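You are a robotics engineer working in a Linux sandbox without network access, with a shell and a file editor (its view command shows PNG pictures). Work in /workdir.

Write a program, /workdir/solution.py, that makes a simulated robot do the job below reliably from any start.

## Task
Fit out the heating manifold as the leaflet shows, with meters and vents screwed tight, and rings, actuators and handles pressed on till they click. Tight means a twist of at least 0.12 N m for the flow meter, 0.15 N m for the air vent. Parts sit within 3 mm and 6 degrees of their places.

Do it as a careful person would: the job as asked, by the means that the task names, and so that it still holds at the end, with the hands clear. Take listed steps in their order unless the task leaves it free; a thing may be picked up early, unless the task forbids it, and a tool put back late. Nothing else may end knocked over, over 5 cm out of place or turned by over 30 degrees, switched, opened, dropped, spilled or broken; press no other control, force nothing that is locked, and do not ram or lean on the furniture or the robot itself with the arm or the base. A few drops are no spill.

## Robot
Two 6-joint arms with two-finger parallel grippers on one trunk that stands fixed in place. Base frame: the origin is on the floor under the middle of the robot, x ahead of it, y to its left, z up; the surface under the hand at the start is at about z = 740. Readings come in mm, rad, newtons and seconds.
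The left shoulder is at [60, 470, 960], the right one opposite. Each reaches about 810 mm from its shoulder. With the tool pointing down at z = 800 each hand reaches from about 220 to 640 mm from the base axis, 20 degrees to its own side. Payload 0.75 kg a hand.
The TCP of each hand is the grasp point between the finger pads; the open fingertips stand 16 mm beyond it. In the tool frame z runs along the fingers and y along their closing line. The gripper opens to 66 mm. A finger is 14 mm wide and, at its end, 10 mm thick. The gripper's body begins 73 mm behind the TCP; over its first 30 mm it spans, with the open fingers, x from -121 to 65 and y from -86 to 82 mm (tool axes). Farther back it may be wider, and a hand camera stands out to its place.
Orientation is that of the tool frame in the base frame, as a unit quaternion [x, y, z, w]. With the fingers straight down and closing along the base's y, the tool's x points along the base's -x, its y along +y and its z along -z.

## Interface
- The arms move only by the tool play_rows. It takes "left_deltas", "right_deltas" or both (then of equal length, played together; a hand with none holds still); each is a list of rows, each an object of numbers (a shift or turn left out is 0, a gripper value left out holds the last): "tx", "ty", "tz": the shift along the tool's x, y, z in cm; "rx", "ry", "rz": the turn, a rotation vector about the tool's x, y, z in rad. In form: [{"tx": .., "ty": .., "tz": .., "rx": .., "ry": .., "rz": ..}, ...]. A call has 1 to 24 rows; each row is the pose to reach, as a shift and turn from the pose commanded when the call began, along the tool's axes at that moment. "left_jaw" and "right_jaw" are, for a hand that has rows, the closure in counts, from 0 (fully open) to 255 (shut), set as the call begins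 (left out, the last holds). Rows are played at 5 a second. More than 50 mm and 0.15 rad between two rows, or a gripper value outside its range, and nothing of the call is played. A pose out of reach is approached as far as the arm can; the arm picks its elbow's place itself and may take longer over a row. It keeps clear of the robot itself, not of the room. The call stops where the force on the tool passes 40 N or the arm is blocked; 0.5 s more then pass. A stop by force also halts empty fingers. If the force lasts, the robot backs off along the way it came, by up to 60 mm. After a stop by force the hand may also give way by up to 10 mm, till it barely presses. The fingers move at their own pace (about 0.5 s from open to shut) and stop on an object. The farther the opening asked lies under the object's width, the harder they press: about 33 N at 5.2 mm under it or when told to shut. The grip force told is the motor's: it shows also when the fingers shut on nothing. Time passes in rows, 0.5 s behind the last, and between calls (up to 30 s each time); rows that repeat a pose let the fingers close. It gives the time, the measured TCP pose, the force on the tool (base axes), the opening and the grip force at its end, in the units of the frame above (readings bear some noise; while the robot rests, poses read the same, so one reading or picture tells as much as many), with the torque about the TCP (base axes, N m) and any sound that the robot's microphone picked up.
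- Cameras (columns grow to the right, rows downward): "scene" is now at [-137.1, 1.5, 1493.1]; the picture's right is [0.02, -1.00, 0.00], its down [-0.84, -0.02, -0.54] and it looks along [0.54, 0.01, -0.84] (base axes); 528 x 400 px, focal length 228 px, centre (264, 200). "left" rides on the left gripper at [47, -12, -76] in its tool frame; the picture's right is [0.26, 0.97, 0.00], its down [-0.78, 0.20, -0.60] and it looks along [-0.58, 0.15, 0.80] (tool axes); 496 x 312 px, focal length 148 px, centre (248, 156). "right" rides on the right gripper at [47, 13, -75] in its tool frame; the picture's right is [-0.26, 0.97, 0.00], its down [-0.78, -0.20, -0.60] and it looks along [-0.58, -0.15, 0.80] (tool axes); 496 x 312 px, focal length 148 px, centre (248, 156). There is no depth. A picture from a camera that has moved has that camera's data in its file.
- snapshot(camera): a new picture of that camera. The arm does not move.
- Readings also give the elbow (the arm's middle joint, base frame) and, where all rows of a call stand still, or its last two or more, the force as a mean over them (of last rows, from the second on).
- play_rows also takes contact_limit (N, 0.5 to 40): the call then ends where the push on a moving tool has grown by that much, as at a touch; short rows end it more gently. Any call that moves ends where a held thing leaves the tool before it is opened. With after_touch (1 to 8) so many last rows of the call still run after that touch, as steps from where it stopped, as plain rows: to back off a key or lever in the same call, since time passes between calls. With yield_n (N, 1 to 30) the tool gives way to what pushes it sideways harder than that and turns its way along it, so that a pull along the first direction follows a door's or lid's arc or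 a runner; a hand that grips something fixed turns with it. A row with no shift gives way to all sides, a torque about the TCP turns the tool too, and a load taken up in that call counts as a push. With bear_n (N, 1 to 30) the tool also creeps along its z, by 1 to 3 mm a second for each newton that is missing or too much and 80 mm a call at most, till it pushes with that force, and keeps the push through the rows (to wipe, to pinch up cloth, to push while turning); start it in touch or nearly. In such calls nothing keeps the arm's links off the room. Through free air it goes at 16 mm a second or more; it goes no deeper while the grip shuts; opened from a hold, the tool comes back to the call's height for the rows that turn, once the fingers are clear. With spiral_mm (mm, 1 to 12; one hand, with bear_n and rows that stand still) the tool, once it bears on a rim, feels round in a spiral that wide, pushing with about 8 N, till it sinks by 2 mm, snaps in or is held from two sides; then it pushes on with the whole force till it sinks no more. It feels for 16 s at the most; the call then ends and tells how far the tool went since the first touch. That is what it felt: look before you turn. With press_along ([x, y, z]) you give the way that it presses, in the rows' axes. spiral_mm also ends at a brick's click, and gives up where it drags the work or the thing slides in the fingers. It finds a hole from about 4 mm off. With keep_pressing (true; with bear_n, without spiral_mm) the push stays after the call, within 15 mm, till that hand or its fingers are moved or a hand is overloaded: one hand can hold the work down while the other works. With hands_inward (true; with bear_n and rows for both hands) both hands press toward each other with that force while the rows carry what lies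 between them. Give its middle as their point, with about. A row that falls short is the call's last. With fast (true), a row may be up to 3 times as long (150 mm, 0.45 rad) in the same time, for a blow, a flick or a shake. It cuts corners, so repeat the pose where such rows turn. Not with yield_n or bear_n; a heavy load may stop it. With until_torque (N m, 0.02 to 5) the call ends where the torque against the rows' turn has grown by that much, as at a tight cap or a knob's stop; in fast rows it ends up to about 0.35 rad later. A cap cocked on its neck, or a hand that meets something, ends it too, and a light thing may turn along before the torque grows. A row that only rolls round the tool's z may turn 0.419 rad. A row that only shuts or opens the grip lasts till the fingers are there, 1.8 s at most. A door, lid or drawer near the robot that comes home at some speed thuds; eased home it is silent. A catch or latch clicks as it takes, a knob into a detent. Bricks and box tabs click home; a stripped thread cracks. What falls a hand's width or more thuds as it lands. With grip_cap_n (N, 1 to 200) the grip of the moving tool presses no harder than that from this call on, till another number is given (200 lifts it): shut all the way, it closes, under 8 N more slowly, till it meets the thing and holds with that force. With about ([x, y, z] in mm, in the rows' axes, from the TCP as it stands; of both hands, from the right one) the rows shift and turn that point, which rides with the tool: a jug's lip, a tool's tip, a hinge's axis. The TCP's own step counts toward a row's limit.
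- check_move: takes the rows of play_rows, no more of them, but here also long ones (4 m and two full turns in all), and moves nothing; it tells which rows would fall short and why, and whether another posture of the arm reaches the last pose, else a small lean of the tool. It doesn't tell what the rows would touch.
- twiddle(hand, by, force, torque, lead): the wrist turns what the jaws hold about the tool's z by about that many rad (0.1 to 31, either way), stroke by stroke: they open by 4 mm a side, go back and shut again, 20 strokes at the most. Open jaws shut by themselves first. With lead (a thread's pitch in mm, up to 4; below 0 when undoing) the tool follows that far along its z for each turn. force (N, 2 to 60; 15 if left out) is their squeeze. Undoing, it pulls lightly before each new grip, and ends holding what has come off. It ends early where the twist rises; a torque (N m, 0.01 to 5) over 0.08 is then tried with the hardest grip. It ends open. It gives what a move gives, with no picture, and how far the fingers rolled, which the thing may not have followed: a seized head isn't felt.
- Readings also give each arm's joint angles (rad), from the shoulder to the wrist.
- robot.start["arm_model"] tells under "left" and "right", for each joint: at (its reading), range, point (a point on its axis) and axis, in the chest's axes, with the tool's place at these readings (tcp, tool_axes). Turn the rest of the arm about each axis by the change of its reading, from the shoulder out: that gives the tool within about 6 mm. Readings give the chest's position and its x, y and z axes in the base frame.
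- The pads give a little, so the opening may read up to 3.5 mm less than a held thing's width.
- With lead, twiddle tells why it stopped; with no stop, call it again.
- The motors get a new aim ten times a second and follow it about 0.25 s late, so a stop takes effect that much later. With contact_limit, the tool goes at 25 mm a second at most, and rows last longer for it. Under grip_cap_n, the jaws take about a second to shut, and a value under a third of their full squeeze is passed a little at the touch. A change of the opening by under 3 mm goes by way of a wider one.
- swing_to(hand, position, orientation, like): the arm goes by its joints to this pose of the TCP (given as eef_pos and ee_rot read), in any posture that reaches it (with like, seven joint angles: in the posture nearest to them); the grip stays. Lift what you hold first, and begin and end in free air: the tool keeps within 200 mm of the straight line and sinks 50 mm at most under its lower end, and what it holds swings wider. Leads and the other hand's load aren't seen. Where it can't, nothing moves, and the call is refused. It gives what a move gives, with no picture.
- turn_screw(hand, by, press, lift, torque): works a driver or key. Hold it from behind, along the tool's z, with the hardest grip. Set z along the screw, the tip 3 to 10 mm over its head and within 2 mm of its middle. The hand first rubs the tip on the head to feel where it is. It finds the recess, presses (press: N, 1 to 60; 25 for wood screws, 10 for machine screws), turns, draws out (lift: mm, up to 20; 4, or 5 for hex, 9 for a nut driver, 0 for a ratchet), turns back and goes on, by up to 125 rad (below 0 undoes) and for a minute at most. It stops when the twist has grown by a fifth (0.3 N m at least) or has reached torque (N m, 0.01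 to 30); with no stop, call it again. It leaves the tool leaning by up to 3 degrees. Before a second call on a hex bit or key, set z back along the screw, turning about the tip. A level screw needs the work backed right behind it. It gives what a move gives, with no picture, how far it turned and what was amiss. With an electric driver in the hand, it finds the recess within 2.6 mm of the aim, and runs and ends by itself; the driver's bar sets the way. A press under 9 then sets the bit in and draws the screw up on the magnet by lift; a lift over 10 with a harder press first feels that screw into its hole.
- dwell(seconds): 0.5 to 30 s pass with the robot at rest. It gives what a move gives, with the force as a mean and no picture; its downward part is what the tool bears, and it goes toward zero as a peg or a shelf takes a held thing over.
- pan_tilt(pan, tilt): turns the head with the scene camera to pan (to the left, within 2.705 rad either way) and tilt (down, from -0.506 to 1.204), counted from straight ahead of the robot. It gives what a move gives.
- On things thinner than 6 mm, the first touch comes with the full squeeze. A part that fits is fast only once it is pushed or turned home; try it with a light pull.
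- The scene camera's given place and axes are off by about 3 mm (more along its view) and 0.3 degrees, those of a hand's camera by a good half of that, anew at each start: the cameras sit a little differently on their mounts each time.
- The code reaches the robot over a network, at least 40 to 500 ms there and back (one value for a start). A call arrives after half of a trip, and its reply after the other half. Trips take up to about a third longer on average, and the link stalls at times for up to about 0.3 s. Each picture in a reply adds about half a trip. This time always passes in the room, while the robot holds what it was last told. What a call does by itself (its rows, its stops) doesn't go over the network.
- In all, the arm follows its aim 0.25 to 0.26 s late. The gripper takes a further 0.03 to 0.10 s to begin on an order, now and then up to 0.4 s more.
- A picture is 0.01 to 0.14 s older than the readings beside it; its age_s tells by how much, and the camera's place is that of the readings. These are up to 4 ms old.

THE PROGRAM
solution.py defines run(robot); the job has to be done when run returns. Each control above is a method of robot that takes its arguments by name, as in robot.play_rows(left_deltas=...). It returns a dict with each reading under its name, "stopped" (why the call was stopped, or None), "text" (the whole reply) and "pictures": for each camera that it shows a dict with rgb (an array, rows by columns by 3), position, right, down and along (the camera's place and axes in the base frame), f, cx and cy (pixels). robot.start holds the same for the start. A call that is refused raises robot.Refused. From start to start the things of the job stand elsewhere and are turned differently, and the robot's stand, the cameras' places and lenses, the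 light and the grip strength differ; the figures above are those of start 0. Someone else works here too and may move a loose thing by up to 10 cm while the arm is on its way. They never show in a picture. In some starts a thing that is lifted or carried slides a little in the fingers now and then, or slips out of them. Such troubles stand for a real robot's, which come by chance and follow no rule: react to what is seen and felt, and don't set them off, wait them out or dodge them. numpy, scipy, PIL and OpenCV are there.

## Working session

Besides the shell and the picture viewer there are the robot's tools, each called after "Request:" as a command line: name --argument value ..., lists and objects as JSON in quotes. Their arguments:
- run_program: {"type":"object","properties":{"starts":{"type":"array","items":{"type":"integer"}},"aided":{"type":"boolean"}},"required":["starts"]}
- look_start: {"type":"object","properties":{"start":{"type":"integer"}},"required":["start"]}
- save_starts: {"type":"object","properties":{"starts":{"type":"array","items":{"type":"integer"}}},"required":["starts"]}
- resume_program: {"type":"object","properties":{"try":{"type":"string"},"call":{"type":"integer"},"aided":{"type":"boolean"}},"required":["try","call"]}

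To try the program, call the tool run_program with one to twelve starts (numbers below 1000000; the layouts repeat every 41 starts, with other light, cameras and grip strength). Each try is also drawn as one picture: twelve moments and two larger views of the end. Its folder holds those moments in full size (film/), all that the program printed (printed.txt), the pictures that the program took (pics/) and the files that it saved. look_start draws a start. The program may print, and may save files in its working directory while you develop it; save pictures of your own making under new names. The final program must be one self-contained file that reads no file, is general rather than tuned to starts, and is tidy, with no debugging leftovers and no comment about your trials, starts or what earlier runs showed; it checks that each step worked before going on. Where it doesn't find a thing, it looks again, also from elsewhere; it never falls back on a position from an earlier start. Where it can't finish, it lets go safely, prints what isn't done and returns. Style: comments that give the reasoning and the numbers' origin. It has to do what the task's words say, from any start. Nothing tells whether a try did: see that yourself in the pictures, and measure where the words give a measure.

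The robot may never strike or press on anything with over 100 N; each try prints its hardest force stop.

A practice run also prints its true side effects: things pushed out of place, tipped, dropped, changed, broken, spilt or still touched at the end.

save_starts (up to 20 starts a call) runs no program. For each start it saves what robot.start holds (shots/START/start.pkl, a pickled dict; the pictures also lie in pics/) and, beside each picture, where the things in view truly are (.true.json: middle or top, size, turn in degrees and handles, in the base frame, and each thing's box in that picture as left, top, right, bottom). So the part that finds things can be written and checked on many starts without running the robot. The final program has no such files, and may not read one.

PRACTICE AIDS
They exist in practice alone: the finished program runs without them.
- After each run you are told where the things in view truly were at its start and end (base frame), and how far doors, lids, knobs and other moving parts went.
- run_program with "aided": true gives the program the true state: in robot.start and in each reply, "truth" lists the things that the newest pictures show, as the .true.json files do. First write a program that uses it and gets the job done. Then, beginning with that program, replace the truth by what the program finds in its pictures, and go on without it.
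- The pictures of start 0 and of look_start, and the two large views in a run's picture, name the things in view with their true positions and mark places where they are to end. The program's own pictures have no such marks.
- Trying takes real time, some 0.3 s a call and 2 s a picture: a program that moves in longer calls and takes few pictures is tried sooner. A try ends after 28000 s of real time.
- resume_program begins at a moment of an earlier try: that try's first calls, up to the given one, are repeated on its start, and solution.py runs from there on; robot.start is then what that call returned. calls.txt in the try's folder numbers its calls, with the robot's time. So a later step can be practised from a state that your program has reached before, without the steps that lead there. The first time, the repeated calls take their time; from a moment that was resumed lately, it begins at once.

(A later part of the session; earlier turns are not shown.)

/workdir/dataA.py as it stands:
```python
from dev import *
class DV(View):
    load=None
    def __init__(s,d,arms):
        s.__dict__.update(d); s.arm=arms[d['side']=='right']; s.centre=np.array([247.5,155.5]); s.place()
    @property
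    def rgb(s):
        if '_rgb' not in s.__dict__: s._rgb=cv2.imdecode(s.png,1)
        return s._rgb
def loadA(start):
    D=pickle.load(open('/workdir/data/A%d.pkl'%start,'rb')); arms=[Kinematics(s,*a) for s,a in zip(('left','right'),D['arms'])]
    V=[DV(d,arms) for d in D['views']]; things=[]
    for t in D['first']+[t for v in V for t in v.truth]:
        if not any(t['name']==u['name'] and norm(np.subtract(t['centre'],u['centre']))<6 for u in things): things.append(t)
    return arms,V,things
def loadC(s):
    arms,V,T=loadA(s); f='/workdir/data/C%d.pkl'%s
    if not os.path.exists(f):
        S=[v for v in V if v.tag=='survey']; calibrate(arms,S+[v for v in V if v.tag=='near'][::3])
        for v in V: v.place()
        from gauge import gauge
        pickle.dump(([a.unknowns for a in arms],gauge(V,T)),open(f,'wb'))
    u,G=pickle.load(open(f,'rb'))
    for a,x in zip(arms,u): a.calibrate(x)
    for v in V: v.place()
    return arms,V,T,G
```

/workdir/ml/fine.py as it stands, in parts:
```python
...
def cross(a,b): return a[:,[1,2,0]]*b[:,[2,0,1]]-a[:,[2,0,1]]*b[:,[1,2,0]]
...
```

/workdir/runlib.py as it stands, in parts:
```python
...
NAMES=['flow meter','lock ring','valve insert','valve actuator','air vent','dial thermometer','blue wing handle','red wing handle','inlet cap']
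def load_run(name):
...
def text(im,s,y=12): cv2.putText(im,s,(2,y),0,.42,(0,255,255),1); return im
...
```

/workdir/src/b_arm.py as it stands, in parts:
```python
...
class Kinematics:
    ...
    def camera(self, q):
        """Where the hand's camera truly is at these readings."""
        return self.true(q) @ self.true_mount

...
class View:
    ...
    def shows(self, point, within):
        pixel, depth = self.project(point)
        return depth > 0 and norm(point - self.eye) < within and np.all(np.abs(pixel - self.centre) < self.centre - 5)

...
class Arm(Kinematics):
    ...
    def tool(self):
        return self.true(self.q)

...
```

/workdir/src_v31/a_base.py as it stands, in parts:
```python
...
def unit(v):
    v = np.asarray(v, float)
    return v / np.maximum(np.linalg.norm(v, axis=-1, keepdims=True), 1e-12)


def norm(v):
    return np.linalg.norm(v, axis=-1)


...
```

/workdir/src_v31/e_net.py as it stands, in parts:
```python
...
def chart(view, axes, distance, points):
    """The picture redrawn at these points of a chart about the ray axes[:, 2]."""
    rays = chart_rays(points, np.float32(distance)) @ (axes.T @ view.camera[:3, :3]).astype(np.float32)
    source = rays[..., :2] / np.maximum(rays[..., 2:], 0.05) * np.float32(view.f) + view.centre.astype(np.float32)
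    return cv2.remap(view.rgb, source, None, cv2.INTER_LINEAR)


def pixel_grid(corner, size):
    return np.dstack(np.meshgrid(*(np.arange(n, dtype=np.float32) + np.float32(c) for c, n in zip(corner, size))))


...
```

```bash
cd /workdir; cat ml/real.py; cat jobs1.sh; cat ml/build.py; tail -2 ml/d2.log
```

```text
"""labels for the real pictures of a run (name) or of a collection (number): truth, evened out by a bundle fit"""
import os; os.environ['OMP_NUM_THREADS']=os.environ['OPENBLAS_NUM_THREADS']='1'
import sys; sys.path.insert(0,'/workdir')
import runlib; from runlib import *
import scipy.sparse as sp, scipy.sparse.linalg as spl
from types import SimpleNamespace as NS
cv2.setNumThreads(1); E=Eyes(); SE=leaflet_steps(); P2=lambda s:pose([s[0],s[1],740],turn(s[2]*EZ))
skew=lambda v:np.array([[0,-v[2],v[1]],[v[2],0,-v[0]],[-v[1],v[0],0]])
def get(name):
    if name.isdigit():
        arms,V,T,G=loadC(int(name)); B=G@pose(np.array([t for t in T if t['name']=='manifold kit board'][0]['centre'])*[1,1,0]+[-.5,0,740]); M=B@pose([0,-437,0],turn(-np.pi/2*EZ))
        st=lambda F:np.array([*F[:2,3],np.arctan2(F[1,0],F[0,0])])
        for v in V: v.truth=T; v.held=None; v.M=st(M); v.full=True
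        return V,st(B),G
    arms,V=load_run(name); V=[v for v in V if v.truth is not None]; L=[i for i,v in enumerate(V) if v.tag=='near']
    for i,v in enumerate(V): v.M=V[min(max(i+1,L[0]),len(V)-1)].manifold.copy(); v.full=False
    B=V[L[0]].boardstate; b=next(t for v in V for t in v.truth if t['name']=='manifold kit board')
    return V,B,P2(B)@inverse(pose([b['centre'][0]-.5,b['centre'][1],740]))
def same(t,u): return t['name']==u['name'] and norm(np.subtract(t['centre'],u['centre']))<1.8 and abs(t['tilt']-u['tilt'])<2.5 and (t['tilt']<3 and 'handle' not in t['name'] or abs((t['yaw']-u['yaw']+180)%360-180)<4)
def held_pose(v,t,G,last):
    k,gr,est=v.held; c=apply(inverse(v.tool)@G,[t['centre']])[0]; ph=np.arange(-180,180,.5)*DEG; R=turn(ph[:,None]*EY)@gr[:3,:3]; tilt=np.arccos(np.clip((v.tool[:3,:3]@R)[:,2,2],-1,1))/DEG
    e=np.abs(tilt-t['tilt']) if k!=1 else np.minimum(np.abs(tilt-t['tilt']),np.abs(180-tilt-t['tilt']))
    if e.min()>5 or abs(c[1]-gr[1,3])>3: return None
    if e[360]<2.6: i=np.argmin((e/.7)**2+(ph/DEG/1.5)**2)
    else:
        C=[i for i in range(720) if e[i]<=e[i-1] and e[i]<e[(i+1)%720] and e[i]<e.min()+1 and (k!=1 or abs(ph[i])<1.6)]
        if not C: return None
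        W=[v.tool@pose(c,R[i]) for i in C]; S=E.refine(v,[Sighting(k,w[:3,3],w[:3,2],w[:3,1]) for w in W],3)
        i=C[np.argmin([angle(s.axis,w[:3,2])/DEG/6+.3*s.blur+norm(s.middle-w[:3,3])/4 for s,w in zip(S,W)])]
    p=np.array([c[0],gr[1,3]*.7+c[1]*.3,c[2]])
    if norm(c-gr[:3,3])<2.2: p[[0,2]]=.55*p[[0,2]]+.45*gr[[0,2],3]
    return pose(p,R[i])
def resolve(V,k,c,t):
    tilt,yaw=t['tilt']*DEG,t['yaw']*DEG; W=sorted([v for v in V if v.shows(c,400) and not v.hides(c)],key=lambda v:norm(v.eye-c))[:8]; S=[]
    if k in(6,7): starts=[(R@EZ,R@heading(np.array(yaw))) for R in [turn(heading(np.array(yaw+np.pi/2*j))*tilt) for j in range(4)]]
    else: starts=[(heading(a)*np.sin(tilt)+EZ*np.cos(tilt),EY) for a in np.arange(8)*np.pi/4]
    fold=lambda a:min(a,np.pi-a) if k==1 else a
    for v in W:
        r=[s for s in E.refine(v,[Sighting(k,c,a,w) for a,w in starts],2) if norm(np.cross(s.middle-c,unit(c-v.eye)))<5 and abs(fold(angle(s.axis,EZ))-fold(tilt))<.45]
        if r: S.append(E.refine(v,[min(r,key=lambda s:s.blur)],1)[0])
    if not S or (len(S)<2 and tilt>1.3): return None
    th=Thing.__new__(Thing); th.mark=k; th.kind=KINDS[k]; th.sightings=S; th.wing=EY; th.fuse_axes()
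    a=unit(th.axis*[1,1,0]+1e-9)*np.sin(fold(tilt))+EZ*np.cos(fold(tilt)); err=[min(angle(s.axis,a),angle(-s.axis,a) if k==1 else 9) for s in S]
    return tool_pose(c,a,th.wing if k in(6,7) else np.cross(EZ,a))[:3,:3] if np.mean(np.array(err)<.3)>.55 else None
def label(name):
    V,B,G=get(name); ST=[]; other=[]
    for i,v in enumerate(V):
        v.parts=[]; v.hand=None
        for t in v.truth:
            if t['name'] not in NAMES:
                if ('pack' in t['name'] or t['name']=='manifold leaflet') and not any(same(t,u) for u in other): other.append(t)
                continue
            k=NAMES.index(t['name']); c=apply(G,[t['centre']])[0]
            if v.held and v.held[0]==k and norm(c-(v.tool@v.held[1])[:3,3])<32: v.hand=t; continue
            s=next((s for s in ST if same(s.t,t)),None)
            if not s: s=NS(t=t,k=k,seen=[],cs=[],R=None,seat=None); ST.append(s)
            s.seen.append(i); s.cs.append(t['centre'])
        if v.held: v.load=NS(kind=KINDS[v.held[0]],pose=v.held[2])
    for s in ST:
        s.c0=np.mean(s.cs,0); s.c=apply(G,[s.c0])[0]; t=s.t; W=[V[i] for i in s.seen]; M=P2(W[len(W)//2].M); l=apply(inverse(M),[s.c])[0]
        s.seat=next((q for q in SE if q.kind.index==s.k and norm((l-q.middle)[:2])<6 and -3<l[2]-q.middle[2]<8 and (abs(t['tilt']-90)<3 if s.k==8 else min(t['tilt'],180-t['tilt'])<3)),None)
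        if s.seat and s.k==8 and abs(l[0]-s.seat.middle[0])>3.5: s.seat=None
        if s.seat: s.dz=0 if abs(s.c0[2]-740-s.seat.middle[2])<1.1 else s.c0[2]-740-s.seat.middle[2]
        if t['tilt']<=2 or t['tilt']>=178:
            s.R=G[:3,:3]@turn([0,0,t['yaw']*DEG-np.pi/2])@turn([np.pi*(t['tilt']>90),0,0]); s.flat=next((z+KINDS[s.k].length/2 for z in(740,754) if abs(s.c0[2]-KINDS[s.k].length/2-z)<.9),None)
        else: s.flat=None; s.R=None if s.seat else resolve(W,s.k,s.c,t)
    for i,v in enumerate(V):
        v.doubtful=[]
        for s in ST:
            if i in s.seen or s.seen[0]<i<s.seen[-1] or (i<s.seen[0] and V[s.seen[0]].tag=='survey' and s.seen[0]<40): v.parts.append(s)
            elif s.seen[-1]<i and s.seat and s.dz==0 and not any(u.seat is s.seat and u.seen[0]>s.seen[0] and u.seen[0]<=i for u in ST) and not any(u.seat is s.seat for u in v.parts): v.parts.append(s)
            elif len(v.truth)>=16 and not any(u.k==s.k and min(i,s.seen[-1])<u.seen[0]<=max(i,s.seen[0]) and u is not s for u in ST) and not(v.held and v.held[0]==s.k): v.doubtful.append(s)
        keep=[]
        for s in sorted(v.parts,key=lambda s:(i not in s.seen,-s.seen[0])):
            if not any(u.k==s.k and (norm(u.c-s.c)<12 or s.seat and u.seat is s.seat) for u in keep): keep.append(s)
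        v.parts=keep
    # the bundle: gauge 3, board 3, per view camera 6 + manifold 3, per state 3
    nV=len(V); oV,oS=6,6+9*nV; N=oS+3*len(ST); idx={id(s):j for j,s in enumerate(ST)}; blocks=[]
    def add(terms,r,L,robust=False): blocks.append((np.concatenate([np.arange(o,o+J.shape[1]) for o,J in terms]),L@np.hstack([J for o,J in terms]),L@r,robust))
    I3=np.eye(3); C0=np.array([450,-100,0.]); plane=lambda p,c:np.column_stack([EX,EY,np.cross(EZ,p-c)]); D=lambda *sd:np.diag(1/np.array(sd,float))
    add([(0,I3)],np.zeros(3),D(5,5,.02)); add([(3,I3)],np.zeros(3),D(5,5,.02))
    for j,s in enumerate(ST):
        if s.flat: s.c[2]=s.flat
        add([(oS+3*j,I3),(0,-plane(s.c,C0))],np.zeros(3),D(.55,.55,.05 if s.flat else .4))
    for i,v in enumerate(V):
        o=oV+9*i; M=P2(v.M); add([(o,np.eye(6))],np.zeros(6),D(.003,.003,.003,.35,.35,.35)); add([(o+6,I3)],np.zeros(3),D(9,9,.05))
        fixed={(s.seat.name,tuple(s.t['centre'][:2])) for s in v.parts if s.seat and i in s.seen}|{('M',tuple(t['centre'])) for t in v.truth if t['name']=='heating manifold'}
        if i:
            moved=any(dict(known).get(a,b)!=b for a,b in fixed); touched=not v.full and any('bear_n' in CALLS.get(n,'') or 'until_torque' in CALLS.get(n,'') for n in range(V[i-1].call,v.call))
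            w=2 if moved or norm((v.M-V[i-1].M)[:2])>1.5 else .4 if touched else .02 if v.full else .1; d=V[i-1].M-v.M; add([(o+6,I3),(o-3,-I3)],d,D(w,w,w/120))
        known=dict(known if i else {},**dict(fixed)); G_=[]
        for s in v.parts:
            if s.seat:
                T=M@s.seat.local; p=T[:3,3]+s.dz*EZ
                if s.k not in(1,2): G_.append((s.k,p,T[:3,:3] if s.k not in(6,7) else s.R,(o+6,plane(p,M[:3,3]))))
                if i in s.seen: add([(o+6,plane(p,M[:3,3])[:2]),(0,-plane(p,C0)[:2])],(s.c-p)[:2],D(1.2,1.2),True)
            elif s.R is not None: G_.append((s.k,s.c,s.R,(oS+3*idx[id(s)],I3)))
        for mark,l in MANIFOLD_MARKS:
            p=apply(M,[l])[0]
            if not any(norm((s.c-p)[:2])<14 and s.c[2]>p[2]-20 for s in v.parts): G_.append((mark,p,M[:3,:3]@swing(EZ,EX) if mark in(INLET,PLUG) else I3,(o+6,plane(p,M[:3,3]))))
        for mark,l in BOARD_MARKS: p=(P2(B)@l)[:3,3]; G_.append((mark,p,I3,(3,plane(p,P2(B)[:3,3]))))
        G_=[g for g in G_ if g[2] is not None and v.shows(g[1],340) and not v.hides(g[1])]
        for g,s in zip(G_,E.refine(v,[Sighting(k,p,R[:,2],R[:,1]) for k,p,R,_ in G_],2)):
            if s.seen>.7: add([g[3],(o,np.hstack([skew(g[1]-v.eye),-I3]))],s.middle-g[1],np.linalg.cholesky(s.weight).T,True)
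    rows=np.concatenate([np.repeat(np.arange(len(b[2]))+r0,len(b[0])) for b,r0 in zip(blocks,np.cumsum([0]+[len(b[2]) for b in blocks]))])
    A=sp.csr_matrix((np.concatenate([b[1].ravel() for b in blocks]),(rows,np.concatenate([np.tile(b[0],len(b[2])) for b in blocks]))),(rows.max()+1,N)); r=np.concatenate([b[2] for b in blocks]); grp=np.repeat(np.arange(len(blocks)),[len(b[2]) for b in blocks]); rob=np.array([b[3] for b in blocks]); x=np.zeros(N)
    for it in range(6):
        e=np.bincount(grp,(A@x-r)**2); w=np.where(rob,1/(1+e/(30 if it<2 else 6)),1)[grp]; x=spl.spsolve((A.T@sp.diags(w)@A).tocsc(),A.T@(w*r))
    G=pose(C0+[x[0],x[1],0],turn(x[2]*EZ))@pose(-C0)@G; B=P2(B+x[3:6]); out=[]; last=None
    for i,v in enumerate(V):
        o=oV+9*i; fix=pose(v.eye+x[o+3:o+6],turn(x[o:o+3]))@pose(-v.eye); M=P2(v.M+x[o+6:o+9]); parts=[]; hand=None
        if v.held:
            v.tool=fix@v.tool; v.camera=fix@v.camera; v.eye=v.camera[:3,3]; fix=np.eye(4); h=v.hand and held_pose(v,v.hand,G,last)
            hand=(v.held[0],v.tool@h,2) if h is not None else (v.held[0],pose(apply(G,[v.hand['centre']])[0],(v.tool@v.held[2])[:3,:3]),1) if v.hand else (v.held[0],v.tool@v.held[2],0)
        for s in v.parts+v.doubtful:
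            j=idx[id(s)]; T=shifted(M@s.seat.local,s.dz*EZ) if s.seat else pose(s.c+x[oS+3*j:oS+3*j+3],s.R if s.R is not None else turn([s.t['tilt']*DEG,0,0]))
            if s.seat and s.k in(6,7): T[:3,:3]=s.R
            parts.append((s.k,T,0 if s in v.doubtful else 2 if s.seat or s.R is not None else 1))
        out.append(dict(camera=fix@v.camera,tool=fix@v.tool,M=M,parts=parts,hand=hand))
    e=np.bincount(grp,(A@x-r)**2)[rob]; cams=x[oV:oS].reshape(-1,9)
    print(name,len(V),'states',len(ST),'unresolved',[(s.k,s.t['tilt'],len(s.seen)) for s in ST if s.R is None and not s.seat and len(s.seen)>1],'chi %.1f out %.2f'%(np.median(e),np.mean(e>20)),'cam sd',(cams[:,:6].std(0)*[57,57,57,1,1,1]).round(2),'hand',np.bincount([o['hand'][2] for o in out if o['hand']]+[2]),flush=True)
    pickle.dump(dict(views=out,B=B,G=G,other=other),open('/workdir/data/L%s.pkl'%name,'wb'))
if __name__=='__main__':
    for name in sys.argv[1:]:
        CALLS={} if name.isdigit() else {int(l.split()[0]):l for l in open('/workdir/runs/%s/calls.log'%name)}
        label(name)
cd /workdir/ml; python real.py 031_start134 031_start135 031_start136 031_start137 031_start138 031_start139 031_start140 031_start223 031_start225 031_start228 031_start229 031_start232 > real31.log 2>&1
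"""training sets from the labels of real.py: python build.py names..."""
from gen import *
import real
from e_net import Eyes
E=real.E
def ml(k,P): return P@pose(np.zeros(3),turn(np.pi/2*EZ)) if k in(6,7) else P
SITES=seats()
def hard(v,rows):
    out=[]
    for s in E.propose(v):
        if s.mark in(9,10,11,12,13,14): continue
        same=rows[(rows[:,0]==s.mark)]; z=unit(s.middle-v.eye); d=same[:,1:4]-v.eye
        if not(len(same) and (norm(d-(d@z)[:,None]*z)<(22 if s.mark<9 else 60)).any()): out.append([s.mark,*s.middle,*s.axis,*s.wing,s.evidence])
    return np.array(out,F32).reshape(-1,11)
def make(name):
    V=real.get(name)[0]; A=pickle.load(open('/workdir/data/L%s.pkl'%name,'rb')); rng=np.random.default_rng(int(time.time())); G=A['G']; B=A['B']@pose([0,0,-740]); out=[]; seen=[]; full=name.isdigit(); nh=0
    for v,l in zip(V,A['views']):
        v.camera,v.tool=l['camera'],l['tool']; v.eye=v.camera[:3,3]; F=l['M']; solids=[]; used=set(); weak=[]
        # a run that went round in circles shows the same again and again
        key=(v.camera,len(l['parts']),l['hand'] is not None)
        if sum(a[1:]==key[1:] and apart(a[0],key[0])[0]<12 and apart(a[0],key[0])[1]<.12 for a in seen)>=(2 if l['hand'] else 1): continue
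        seen.append(key)
        for k,P,f in l['parts']+([l['hand']] if l['hand'] else []):
            P=ml(k,P); held=l['hand'] is not None and P is not None and norm(P[:3,3]-l['hand'][1][:3,3])<1e-6; m=apply(inverse(F),P[None,:3,3])[0]
            sat=[site for kk,site,c in SITES if kk==k and norm((m-c)[:2])<(12 if k==8 else 7) and -4<m[2]-c[2]<9 and not held]; used|=set(sat)
            odd=f==2 and not sat and (abs(P[2,2])<.99 or P[2,2]<0)
            a=lab(k,P[:3,3],P,f==2,w=.251 if f==0 else 3. if held else 2. if odd else 1.); solids.append((k,P,a))
        for t in A['other']:
            if 'pack' in t['name']: solids.append((None,None,lab(K['pack'],apply(G,[t['centre']])[0])))
            else:
                a=t['yaw']*DEG; e,b=heading(np.array(a)),heading(np.array(a+np.pi/2))
                for sg in(-1,1): solids.append((None,None,lab(K['corner'],apply(G,[np.array(t['centre'])*[1,1,0]+e*210*sg-b*96.5+740*EZ])[0],arrow=G[:3,:3]@e*-sg,w=.3)))
        for key,x,y in SLEEVES:
            L=size(key)[0]; solids.append((key,B@pose([x,y,754+L/2]),lab(K['sleeve'],apply(B,[[x,y,754+L]])[0])))
        for key,P,a in man_things(F): solids.append((key,P,a and lab(a[0],a[1],site=a[2])))
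        D,L=scene_depth(v,B,solids); rows=finish(v,D,L,used); H=hard(v,rows); nh+=len(H)
        def rec(rgb,rows,real_):
            rows[rows[:,11]==F32(.251),10]=np.minimum(rows[rows[:,11]==F32(.251),10],.2); r=record(v,rgb,rows,B); r.update(bar=F[:3,0],hard=H if real_ else H[:0],real=real_,leaf=any('leaflet' in t['name'] for t in A['other'])); out.append(r)
        rec(v.rgb,rows,True)
        near=v.tag=='near'
        for r in range((3 if near else 2) if full else 1): rec(*compose(v,D,L,B,F,solids,rng,hand=full,used=used),False)
        if full and near and v.opening<56 and abs(v.opening-45)>2:
            for r in range(5): rec(*compose(v,D,L,B,F,solids,rng,count=2*(r%2),mount=r%2),False)
        del v._rgb,v.soft
    store(('S' if full else 'R')+name,out); return len(V),len(out),nh
if __name__=='__main__':
    for s in sys.argv[1:]: t=time.time(); print(s,make(s),round(time.time()-t),flush=True)
26000 2102 heat 0.899 fp 1.070 |R 3.7% 1.94 6.9 14.7 |S 4.6% 2.32 8.4 30.8 |M 7.3% 2.52 10.6 0.0  VAL heat 0.825 fp 1.092 |R 2.3% 2.04 6.8 15.4 |S 4.1% 2.17 8.7 25.7 |M 8.2% 2.67 10.1 0.0
27000 2163 heat 0.862 fp 1.040 |R 3.8% 1.94 6.9 14.6 |S 4.7% 2.17 8.1 29.9 |M 6.1% 2.52 10.6 0.0  VAL heat 0.821 fp 1.114 |R 2.8% 2.05 6.9 15.3 |S 3.7% 2.17 8.4 25.4 |M 7.5% 2.68 10.0 0.0
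```

```bash
cd /workdir; cat show.sh; cat runlib.py; grep -n "cap" runs/033_start169/log.txt | head -70 | cut -c1-200
```

```text
show () 
{ 
    awk -v a=$2 -v b=$3 '{n=substr($1,2)+0; if(n>=a&&n<=b&&!/twist/)print}' runs/$1/log.txt | sed -E 's/ t[0-9]+ c[0-9]+\]/]/' | cut -c1-${4:-190}
}
import os; os.environ['OMP_NUM_THREADS']=os.environ['OPENBLAS_NUM_THREADS']='1'
from dataA import *
from vis import *
from i_job import *
import glob
NAMES=['flow meter','lock ring','valve insert','valve actuator','air vent','dial thermometer','blue wing handle','red wing handle','inlet cap']
def load_run(name):
    p='/workdir/runs/%s/'%name; arms=[Kinematics(s,a[0],a[1]) for s,a in zip(('left','right'),pickle.load(open(p+'cal.pkl','rb')))]
    for a,c in zip(arms,pickle.load(open(p+'cal.pkl','rb'))): a.calibrate(c[2])
    V=[]
    with open(p+'views.pkl','rb') as f:
        while True:
            try: V.append(DV(pickle.load(f),arms))
            except EOFError: break
    return arms,V
def outline(w,kind,P,col=(255,0,255)):
    for sol in apply(P,kind.solids): cv2.polylines(w.rgb,[cv2.convexHull(np.round(w.project(sol)[0]*16).astype('i'))],True,col,1,cv2.LINE_AA,4)
def text(im,s,y=12): cv2.putText(im,s,(2,y),0,.42,(0,255,255),1); return im
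class Off(Job):
    def __init__(s,name,call):
        p='/workdir/runs/%s/ck/'%name; n=max(int(f[:-4]) for f in os.listdir(p) if int(f[:-4])<=call); st=pickle.load(open(p+'%d.pkl'%n,'rb')); s.call=n
        sc=s.scene=Scene(); s.arms=[]
        for side,(sh,m,u,c,k,j,pk) in zip(('left','right'),st['arms']): a=Kinematics(side,sh,m); a.calibrate(u); a.side,a.q,a.load,a.opening=side,c,None,66; a.tool=a.true(c); s.arms.append(a)
        for t,(f,d) in zip(sc.seats,st['seats']): t.filled,t.done=f,d
        for f,(x,w) in zip((sc.manifold,sc.board),st['fix']): f.state,f.weight=x,w
        sc.table_edge=st['edge']; sc.located=True
        for d in st['things']: t=Thing.__new__(Thing); t.__dict__.update(d); t.scene=sc; t.kind=KINDS[t.mark] if t.mark<PORT else None; sc.things.append(t)
        s.planner=Planner(sc,s.arms)
def plan_image(sc,c,th=None,half=75,size=300):
    H=Heights(sc.solids([th])); k=(np.array(c[:2])-H.CORNER).astype(int); im=np.clip((H.plans[0][k[0]-half:k[0]+half,k[1]-half:k[1]+half]/10-740)*2.5+40,0,255).astype('u1'); im=cv2.cvtColor(cv2.resize(im,(size,size),interpolation=0),cv2.COLOR_GRAY2RGB)
    if th:
        for sol in apply(th.pose,th.kind.solids): cv2.polylines(im,[cv2.convexHull(np.round((sol[:,:2]-c[:2]+half)[:,::-1]*size/2/half).astype('i'))],True,(255,0,255),1)
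    return im[::-1,::-1].copy()
def near_views(V,c,n,lo=0,hi=1e9):
    W=[v for v in V if lo<=v.call<=hi and v.shows(c,400) and not v.hides(c)]
    return sorted(W,key=lambda v:norm(v.eye-c))[:n]
def why(P,sc,th):
    kind=th.kind; H=Heights(sc.solids([th])); g=P.any_grasp[kind]; F=frames_of(kind,th.pose); T=(F[:,None]@g['tool']).reshape(-1,4,4); W=np.tile(g['span'],len(F))
    m=(-T[:,2,2]>np.cos(58*DEG))&(np.abs(T[:,2,1])<.7); T,W=T[m],W[m]; r=np.any([a.reaches(T) for a in P.arms],0); b=H.gap(apply(T,BODY),3)>6; f=H.gap(finger_points(T,W),0)>1.2
    return 'lean %d reach %d body %d fingers %d reach+body %d reach+fingers %d body+fingers %d all %d'%(m.sum(),r.sum(),b.sum(),f.sum(),(r&b).sum(),(r&f).sum(),(b&f).sum(),(r&b&f).sum())
4:[81 p34 t177 c21] inlet cap on the red bar at -187: the left arm goes for the inlet cap at [291. -99. 750.]
6:[102 p37 t220 c22] inlet cap on the red bar at -187: the right arm goes for the inlet cap at [424.  34. 764.]
9:[128 p41 t277 c23] looking for a inlet cap
10:[131 p42 t287 c24] inlet cap on the red bar at -187: the right arm goes for the inlet cap at [361. -17. 773.]
22:[169 p46 t360 c24] the inlet cap on the red bar at -187 stuck 17 mm short
34:[193 p48 t404 c25] the inlet cap on the red bar at -187 stuck 17 mm short
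36:[203 p50 t422 c26] inlet cap on the red bar at -187: the right arm goes for the inlet cap at [361. -18. 773.]
48:[234 p54 t491 c26] the inlet cap on the red bar at -187 stuck 17 mm short
51:[244 p56 t513 c28] inlet cap on the red bar at -187: the right arm goes for the inlet cap at [360. -16. 773.]
53:[253 p58 t526 c28] looking for a inlet cap
54:[336 p84 t757 c33] inlet cap on the blue bar at -187: the left arm goes for the inlet cap at [406. 133. 765.]
55:[351 p87 t792 c34] the inlet cap slipped out
62:[639 p185 t1539 c52] inlet cap on the blue bar at -187: the right arm goes for the inlet cap at [450.  51. 793.]
63:[654 p187 t1566 c52] the inlet cap slipped out
```

```bash
cd /workdir; . ./show.sh; show 033_start169 80 360 170; ls runs/033_start169 | head -20
```

```text
[81 p34] inlet cap on the red bar at -187: the left arm goes for the inlet cap at [291. -99. 750.]
[100 p37]    release w 37.4 slid [-0.9 -0.4] 1.0 true-est [ 2.5 -1.3 -0.3] tilt 179 0
[102 p37] inlet cap on the red bar at -187: the right arm goes for the inlet cap at [424.  34. 764.]
[118 p39] a pose is out of reach
[124 p40]    release w 36.8 slid [-0.5  0.2] 0.3 true-est [ 4.1 -0.9  0.8] tilt 90 90
[128 p41] looking for a inlet cap
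[131 p42] inlet cap on the red bar at -187: the right arm goes for the inlet cap at [361. -17. 773.]
[149 p45]    aim  marks 2 [ 448.09 -341.56  270.  ] w 37.4 slid [-0.2 -0.6] 4.1 true-est [ 3.4 -0.1 -1.2] tilt 90 94
[151 p46]    aim  marks 2 [ 448.19 -341.52  270.04] w 37.4 slid [-0.2 -0.8] 1.4 true-est [ 2.6 -0.5 -1. ] tilt 94 87
[153 p46]    over, tilt 0.24 lean 3 right left 23.5 F [ 4.  4. -0.] w 37.4 slid [-0.2 -0.8] 1.4 true-est [ 3.  -0.5 -1.5] tilt 105 76
[154 p46]    stage left 19.8 F [-1.  1.  2.] w 37.4 slid [-0.2 -0.8] 1.4 true-est [ 3.   0.2 -0.6] tilt 106 76
[155 p46]    stage left 16.9 F [-2.  1.  0.] w 37.4 slid [-0.2 -0.8] 1.4 true-est [ 2.7  0.1 -1.1] tilt 92 89
[162 p46]    over, tilt 0.24 lean 3 right left 23.8 F [ 3.  4. -0.] w 37.4 slid [-0.2 -0.8] 1.4 true-est [ 2.7  0.2 -1.5] tilt 105 76
[163 p46]    stage left 19.9 F [0. 3. 2.] w 37.4 slid [-0.2 -0.8] 1.4 true-est [ 3.   0.1 -0.9] tilt 106 75
[164 p46]    stage left 16.8 F [-0.  1.  0.] w 37.4 slid [-0.2 -0.8] 1.4 true-est [ 3.4  0.2 -0.4] tilt 93 89
[166 p46]    over, tilt 0.24 lean 2 right left 24.6 F [ 5.  4. -0.] w 37.4 slid [-0.2 -0.8] 1.4 true-est [ 2.5  0.4 -1.2] tilt 106 76
[167 p46]    stage left 20.8 F [-0.  2. -1.] w 37.4 slid [-0.2 -0.8] 1.4 true-est [ 3.5  0.2 -1.1] tilt 106 76
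[168 p46]    stage left 16.8 F [-3. -0.  0.] w 37.4 slid [-0.2 -0.8] 1.4 true-est [ 3.   0.2 -1.1] tilt 92 89
[169 p46] the inlet cap on the red bar at -187 stuck 17 mm short
[171 p47]    aim  marks 2 [ 448.33 -341.73  270.07] w 37.4 slid [-0.  -0.7] 4.2 true-est [ 3.6 -0.  -1.3] tilt 91 93
[173 p48]    aim  marks 2 [ 448.23 -341.61  270.06] w 37.4 slid [-0.2 -0.9] 1.1 true-est [ 3.1 -0.8 -1.5] tilt 94 87
[179 p48]    over, tilt 0.24 lean 3 right left 24.7 F [ 4.  4. -1.] w 37.4 slid [-0.2 -0.9] 1.1 true-est [ 3.6  0.4 -1.3] tilt 105 76
[180 p48]    stage left 20.3 F [0. 2. 2.] w 37.4 slid [-0.2 -0.9] 1.1 true-est [ 3.  -0.2 -1.4] tilt 106 75
[181 p48]    stage left 17.0 F [-2. -1.  1.] w 37.4 slid [-0.2 -0.9] 1.1 true-est [ 3.2  0.  -1.5] tilt 92 89
[186 p48]    over, tilt 0.24 lean 3 right left 24.7 F [1. 0. 1.] w 37.4 slid [-0.2 -0.9] 1.1 true-est [ 3.6 -0.6 -1.1] tilt 105 76
[187 p48]    stage left 20.3 F [0. 2. 2.] w 37.4 slid [-0.2 -0.9] 1.1 true-est [ 2.9 -0.2 -0.9] tilt 105 76
[188 p48]    stage left 16.9 F [-2.  0. -0.] w 37.4 slid [-0.2 -0.9] 1.1 true-est [ 3.3  0.2 -1.4] tilt 92 89
[190 p48]    over, tilt 0.24 lean 3 right left 25.2 F [ 2.  1. -1.] w 37.4 slid [-0.2 -0.9] 1.1 true-est [ 3.4 -0.1 -1.3] tilt 105 76
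[191 p48]    stage left 20.8 F [1. 3. 2.] w 37.4 slid [-0.2 -0.9] 1.1 true-est [ 3.3  0.3 -1.4] tilt 105 76
[192 p48]    stage left 17.2 F [-2.  2. -1.] w 37.4 slid [-0.2 -0.9] 1.1 true-est [ 3.2 -0.1 -1.4] tilt 92 89
[193 p48] the inlet cap on the red bar at -187 stuck 17 mm short
[199 p49]    release w 37.2 slid [-0.4  0.3] 4.1 true-est [ 3.2 -0.4  0.4] tilt 94 90
[203 p50] inlet cap on the red bar at -187: the right arm goes for the inlet cap at [361. -18. 773.]
[219 p53]    aim  marks 4 [ 447.99 -341.64  269.9 ] w 36.9 slid [0.9 0.3] 0.0 true-est [ 2.9 -0.1  0.1] tilt 90 90
[221 p54]    aim  marks 4 [ 447.36 -341.52  269.77] w 36.9 slid [1.  0.3] 0.2 true-est [ 3.1 -0.3  0.2] tilt 90 90
[223 p54]    over, tilt 0.24 lean 10 right left 23.7 F [ 4.  4. -1.] w 36.9 slid [1.  0.3] 0.2 true-est [ 2.8 -0.5 -0.2] tilt 104 76
[224 p54]    stage left 20.2 F [2. 4. 2.] w 36.9 slid [1.  0.3] 0.2 true-est [2.9 0.  0.4] tilt 105 75
[225 p54]    stage left 16.8 F [-2.  1.  0.] w 36.9 slid [1.  0.3] 0.2 true-est [ 2.8 -0.6 -0. ] tilt 91 89
[227 p54]    over, tilt 0.24 lean 10 right left 25.8 F [ 4.  3. -1.] w 36.9 slid [1.  0.3] 0.2 true-est [ 2.8 -0.6  0.3] tilt 105 76
[228 p54]    stage left 20.3 F [0. 3. 2.] w 36.9 slid [1.  0.3] 0.2 true-est [ 3.3 -0.1  0.5] tilt 105 75
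[229 p54]    stage left 16.6 F [-1.  1.  0.] w 36.9 slid [1.  0.3] 0.2 true-est [ 3.3 -0.4 -0. ] tilt 91 89
[231 p54]    over, tilt 0.24 lean 10 right left 24.9 F [ 1.  2. -1.] w 36.9 slid [1.  0.3] 0.2 true-est [ 3.1 -0.6  0.5] tilt 104 76
[232 p54]    stage left 20.2 F [1. 3. 2.] w 36.9 slid [1.  0.3] 0.2 true-est [2.6 0.1 0.7] tilt 105 75
[233 p54]    stage left 16.9 F [-1.  3. -0.] w 36.9 slid [1.  0.3] 0.2 true-est [ 3.2 -0.7  0.2] tilt 91 89
[234 p54] the inlet cap on the red bar at -187 stuck 17 mm short
[234 p54] a pose is out of reach
[240 p55]    release w 36.9 slid [ 1.2 -0.6] 0.7 true-est [ 2.5  0.6 -0.7] tilt 89 90
[244 p56] inlet cap on the red bar at -187: the right arm goes for the inlet cap at [360. -16. 773.]
[253 p58] a pose is out of reach
[253 p58] looking for a inlet cap
[336 p84] inlet cap on the blue bar at -187: the left arm goes for the inlet cap at [406. 133. 765.]
[351 p87] the inlet cap slipped out
cal.pkl
calls.log
calls.txt
ck
film
film.png
log.txt
pics
printed.txt
solution.py
views.pkl
```

```bash
cd /workdir; . ./show.sh; show 033_start175 80 330 170 | grep -v "stage\|aim" | head -50; echo; show 033_start168 80 330 170| grep -v "stage\|aim" | head -50
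```

```text
[143 p61] inlet cap on the red bar at -187: the right arm goes for the inlet cap at [306.  36. 758.]
[172 p65]    over, tilt 0.24 lean 19 right left 23.3 F [ 2.  2. -2.] w 37.5 slid [-0.2 -0.4] 3.9 true-est [-0.6 -0.2 -0.7] tilt 72 76
[175 p65]    home left 0.2 F [ 6.  8. -2.] w 37.5 slid [-0.2 -0.4] 3.9 true-est [0.3 0.  0.3] tilt 89 90
[175 p65]    release w 37.5 slid [-0.2 -0.4] 3.9 true-est [0.3 0.  0.3] tilt 89 90
[179 p66]    inspect seen 1.00 out -1.0 sd 0.9 off 0.3 tilt 8 [ 0.4 -0.5 -1. ] 90
[179 p66] DONE inlet cap on the red bar at -187 [ 0.4 -0.5 -1. ] 90
[179 p66] inlet cap on the blue bar at -187: the left arm goes for the inlet cap at [341. -84. 750.]
[186 p68] the inlet cap isn't where it was
[189 p69] looking for a inlet cap
[194 p70] inlet cap on the blue bar at -187: the left arm goes for the inlet cap at [ 293. -147.  750.]
[215 p74]    over, tilt 0.24 lean 43 left left 24.9 F [ 0. -0. -2.] w 37.6 slid [-0.5 -0.5] 0.8 true-est [-0.1 -1.1  0.2] tilt 105 76
[220 p74]    over, tilt 0.24 lean 43 left left 24.5 F [-2.  3.  0.] w 37.4 slid [-0.5 -0.5] 0.8 true-est [ 0.1 -0.7  0.8] tilt 102 76
[223 p74]    over, tilt 0.24 lean 43 left left 24.9 F [-0.  0. -2.] w 37.1 slid [-0.5 -0.5] 0.8 true-est [ 0.7 -0.1  1.2] tilt 100 76
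[226 p74] the inlet cap on the blue bar at -187 stuck 17 mm short
[236 p76]    over, tilt 0.24 lean 44 left left 25.6 F [-1.  0. -2.] w 37.1 slid [-0.4 -0.9] 1.0 true-est [ 0.7 -0.9  0.5] tilt 100 76
[245 p76]    over, tilt 0.24 lean 44 left left 27.4 F [ 4. -4. -2.] w 37.1 slid [-0.4 -0.9] 1.0 true-est [ 0.5 -0.7  0.4] tilt 100 76
[250 p76]    over, tilt 0.24 lean 44 left left 24.4 F [ 3. -3. -2.] w 37.1 slid [-0.4 -0.9] 1.0 true-est [ 0.9 -0.7  0.6] tilt 101 76
[253 p76] the inlet cap on the blue bar at -187 stuck 17 mm short
[260 p77]    release w 37.0 slid [-0.8  0.4] 1.3 true-est [-0.5 -0.4  0.7] tilt 178 0
[264 p78] inlet cap on the blue bar at -187: the left arm goes for the inlet cap at [560. 390. 750.]
[284 p82]    over, tilt 0.24 lean 30 left left 26.3 F [ 3. -5. -1.] w 37.8 slid [-0.1  0.1] 1.8 true-est [ 0.  -0.3  0.3] tilt 102 76
[288 p82]    over, tilt 0.24 lean 29 left left 25.2 F [-3.  5.  1.] w 37.5 slid [-0.1  0.1] 1.8 true-est [ 0.6 -0.2  1.1] tilt 96 76
[293 p82]    over, tilt 0.24 lean 29 left left 23.4 F [-3.  2.  0.] w 37.4 slid [-0.1  0.1] 1.8 true-est [ 0.5 -0.4  0.7] tilt 95 76
[296 p82] the inlet cap on the blue bar at -187 stuck 17 mm short
[302 p84]    over, tilt 0.24 lean 22 left left 24.5 F [-3.  6. -0.] w 37.3 slid [-0.  -0.4] 5.7 true-est [ 0.2 -0.5 -0.4] tilt 103 76
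[311 p84]    over, tilt 0.24 lean 22 left left 23.6 F [-1.  3. -0.] w 37.3 slid [-0.  -0.4] 5.7 true-est [ 0.  -0.6  0.5] tilt 102 76
[315 p84]    over, tilt 0.24 lean 22 left left 24.8 F [-0.  0.  1.] w 37.3 slid [-0.  -0.4] 5.7 true-est [-0.4  0.1 -0.3] tilt 102 76
[318 p84] the inlet cap on the blue bar at -187 stuck 17 mm short
[325 p85]    release w 37.3 slid [-0.7  2.8] 8.5 true-est [-0.6 -2.1  2.3] tilt 91 90
[329 p86] looking for a inlet cap

[88 p34] a pose is out of reach
[93 p35]    release w 38.0 slid [1.  0.3] 2.1 true-est [7.8 4.3 1.1] tilt 94 90
[97 p36] looking for a inlet cap
[100 p37] inlet cap on the red bar at -187: the right arm goes for the inlet cap at [363. -20. 773.]
[122 p41]    over, tilt 0.24 lean 12 right left 24.3 F [-3. -3. -0.] w 38.1 slid [0.3 0.2] 0.3 true-est [9.6 4.9 0.8] tilt 76 76
[125 p41]    home left 4.6 F [ 8.  8. -4.] w 38.1 slid [0.3 0.2] 0.3 true-est [10.1  5.5  1.1] tilt 95 90
[126 p41] the inlet cap on the red bar at -187 stuck 5 mm short
[131 p43]    over, tilt 0.24 lean 13 right left 24.5 F [ 4.  4. -1.] w 38.1 slid [0.2 0.2] 0.4 true-est [ 9.2  5.5 -0.3] tilt 77 76
[134 p43]    home left 5.4 F [ 8.  8. -3.] w 38.1 slid [0.2 0.2] 0.4 true-est [10.1  5.6  0.3] tilt 96 89
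[135 p43] the inlet cap on the red bar at -187 stuck 5 mm short
[140 p44]    release w 38.1 slid [-0.2 -0.4] 5.6 true-est [8.4 4.5 0.4] tilt 89 90
[144 p45] inlet cap on the red bar at -187: the right arm goes for the inlet cap at [361.   1. 773.]
[160 p49]    over, tilt 0.24 lean 11 right left 24.0 F [ 3.  2. -1.] w 37.4 slid [0.8 0.1] 1.2 true-est [ 9.7  5.1 -1.2] tilt 75 76
[163 p49]    home left 1.7 F [ 7.  6. -3.] w 37.4 slid [0.8 0.1] 1.2 true-est [9.8 5.5 0.4] tilt 94 89
[163 p49]    release w 37.4 slid [0.8 0.1] 1.2 true-est [9.8 5.5 0.4] tilt 94 89
[167 p50]    inspect seen 1.00 out 1.9 sd 0.9 off 0.5 tilt 4 [10.4  7.6  0. ] 92
[169 p51]    inspect seen 1.00 out 3.7 sd 1.1 off 0.3 tilt 8 [10.3  7.6  0. ] 92
[172 p52]    inspect seen 1.00 out 2.2 sd 0.9 off 1.4 tilt 3 [10.3  7.4  0. ] 92
[175 p53]    inspect seen 1.00 out 1.5 sd 0.9 off 7.3 tilt 3 [10.   7.3  0. ] 92
[175 p53] DONE inlet cap on the red bar at -187 [10.   7.3  0. ] 92
[175 p53] inlet cap on the blue bar at -187: the left arm goes for the inlet cap at [368. 241. 750.]
[196 p56]    release w 37.5 slid [ 0. -0.] 0.4 true-est [ 8.8  4.3 -0.1] tilt 0 0
[198 p56] inlet cap on the blue bar at -187: the right arm goes for the inlet cap at [360.  -6. 764.]
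[214 p58] a pose is out of reach
[218 p59]    release w 37.8 slid [0.  0.1] 0.4 true-est [ 8.4  3.4 -0.3] tilt 0 0
[222 p60] inlet cap on the blue bar at -187: the right arm goes for the inlet cap at [359.  -5. 764.]
[235 p63] a pose is out of reach
[240 p64]    release w 37.5 slid [-0.1  0.6] 0.5 true-est [9.7 4.  0.6] tilt 1 0
[244 p65] inlet cap on the blue bar at -187: the right arm goes for the inlet cap at [360.  -5. 764.]
[259 p69]    over, tilt 0.24 lean 19 right left 25.8 F [ 2.  3. -1.] w 37.8 slid [-0.7  0.4] 0.9 true-est [10.2  5.5 -1.5] tilt 75 76
[262 p69]    home left 2.8 F [ 6.  7. -3.] w 37.5 slid [-0.7  0.4] 0.9 true-est [10.6  5.5 -0.5] tilt 96 89
[263 p69] the inlet cap on the blue bar at -187 stuck 3 mm short
[268 p71]    over, tilt 0.24 lean 15 right left 25.3 F [ 2.  3. -2.] w 37.5 slid [-1.   1.2] 4.7 true-est [9.5 5.1 0.4] tilt 77 76
[271 p71]    home left -1.1 F [ 3.  6. -2.] w 37.5 slid [-1.   1.2] 4.7 true-est [10.7  5.5 -0. ] tilt 91 90
[271 p71]    release w 37.5 slid [-1.   1.2] 4.7 true-est [10.7  5.5 -0. ] tilt 91 90
[275 p72]    inspect seen 1.00 out 0.9 sd 0.9 off 1.0 tilt 3 [10.5  5.5  0. ] 90
[275 p72] DONE inlet cap on the blue bar at -187 [10.5  5.5  0. ] 90
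[275 p72] shuffle air vent [501. -74. 787.] tilt 0
[290 p75]    release w 29.0 slid [-0.1 -0.2] 0.3 true-est [ 8.6  3.2 -2.1] tilt 81 77
[300 p78]    lies air vent want 90 let go at 77 true 0 seen 87 off 51 turned 1
[300 p78] shuffle actuator [575. 231. 766.] tilt 0
[319 p81]    release w 38.5 slid [-0.8  0.6] 0.5 true-est [8.2 4.7 0.6] tilt 104 104
```

```bash
cd /workdir; tail -1 ml/d2.log; cat t65.py; cat > t68.py <<'E'
from runlib import *
import sys
# crops of a true thing: run,kind,lo,hi
ims=[]
for a in sys.argv[1:]:
    name,k,lo,hi=a.split(','); k=int(k); name=name.replace('_','_start'); arms,V=load_run(name); row=[]
    for v in V:
        if not int(lo)<=v.call<=int(hi): continue
        if v.held and v.held[0]==k: c=(v.tool@v.held[2])[:3,3]
        else:
            T=[t for t in v.truth if t['name']==NAMES[k] and v.shows(np.array(t['centre']),260)]
            if not T: continue
            c=np.array(min(T,key=lambda t:norm(t['centre']-v.tool[:3,3]))['centre'])
        t=min([t for t in v.truth if t['name']==NAMES[k]],key=lambda t:norm(t['centre']-c))
        ray=unit(c-v.eye); d=unit(v.camera[:3,1]-ray*(ray@v.camera[:3,1])); ax=np.column_stack([np.cross(d,ray),d,ray])
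        im=chart(v,ax,norm(c-v.eye)*2.2,pixel_grid((-75,-75),(150,150))); row.append(text(im,'%d t%d'%(v.call,t['tilt'])))
    row=row[:8]; ims.append(np.hstack(row+[np.zeros((150,150,3),'u1')]*(8-len(row))))
cv2.imwrite('o.png',np.vstack(ims)[...,::-1])
E
python t68.py 033_169,8,82,152 033_169,8,165,222 033_175,8,144,166 033_175,8,180,236 033_175,8,255,300 033_168,8,100,160
```

```text
27000 2163 heat 0.862 fp 1.040 |R 3.8% 1.94 6.9 14.6 |S 4.7% 2.17 8.1 29.9 |M 6.1% 2.52 10.6 0.0  VAL heat 0.821 fp 1.114 |R 2.8% 2.05 6.9 15.3 |S 3.7% 2.17 8.4 25.4 |M 7.5% 2.68 10.0 0.0
"""how a true thing fares in the pictures: run kind x y lo hi"""
from runlib import *
cv2.setNumThreads(1); E=Eyes(); rows=[]
for spec in sys.argv[1:]:
    name,k,x,y,lo,hi=spec.split(','); k,x,y,lo,hi=map(int,(k,x,y,lo,hi)); name=glob.glob('runs/'+name.replace('_','_start'))[0][5:]
    arms,V=load_run(name); V=[v for v in V if v.truth]; b=next(t for v in V for t in v.truth if t['name']=='manifold kit board'); v0=next(v for v in V if v.tag=='near'); B=v0.boardstate
    G=pose([B[0],B[1],740],turn(B[2]*EZ))@inverse(pose([b['centre'][0]-.5,b['centre'][1],740])); sc=Off(name,hi).scene
    t=min((t for v in V if lo<=v.call<=hi for t in v.truth if t['name']==NAMES[k]),key=lambda t:np.hypot(t['centre'][0]-x,t['centre'][1]-y)); c=apply(G,[t['centre']])[0]; print(name,t['centre'],t['tilt'],'->',c); ims=[]
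    for v in sorted(near_views(V,c,7,lo,hi),key=lambda v:v.call):
        P=[p for p in E.propose(v) if p.mark<PORT and norm(np.cross(p.middle-c,unit(c-v.eye)))<14]; S=E.refine(v,P,3)
        print('  ',v.call,'d %d a %d'%(norm(v.eye-c),angle(c-v.eye,-EZ)/DEG),*['k%d ev %.1f seen %.2f %s t%d%s;'%(s.mark,s.evidence,s.seen,(s.middle-c).round().astype(int),angle(s.axis,EZ)/DEG,'' if sc.plausible(s) else ' IMPL') for s in S],'| had',[(int(m),round(float(bl),1)) for m,p,bl in v.things if norm(p[:3,3]-c)<20])
        q=v.project(c)[0].round().astype(int); im=cv2.copyMakeBorder(v.rgb,50,50,50,50,0)[q[1]:q[1]+100,q[0]:q[0]+100]; ims.append(text(cv2.resize(im,(200,200),interpolation=cv2.INTER_CUBIC),name[-3:]+' %d'%v.call))
    rows.append(np.hstack(ims+[np.zeros((200,200,3),'u1')]*(7-len(ims))))
cv2.imwrite('o.png',np.vstack(rows)[...,::-1])
```

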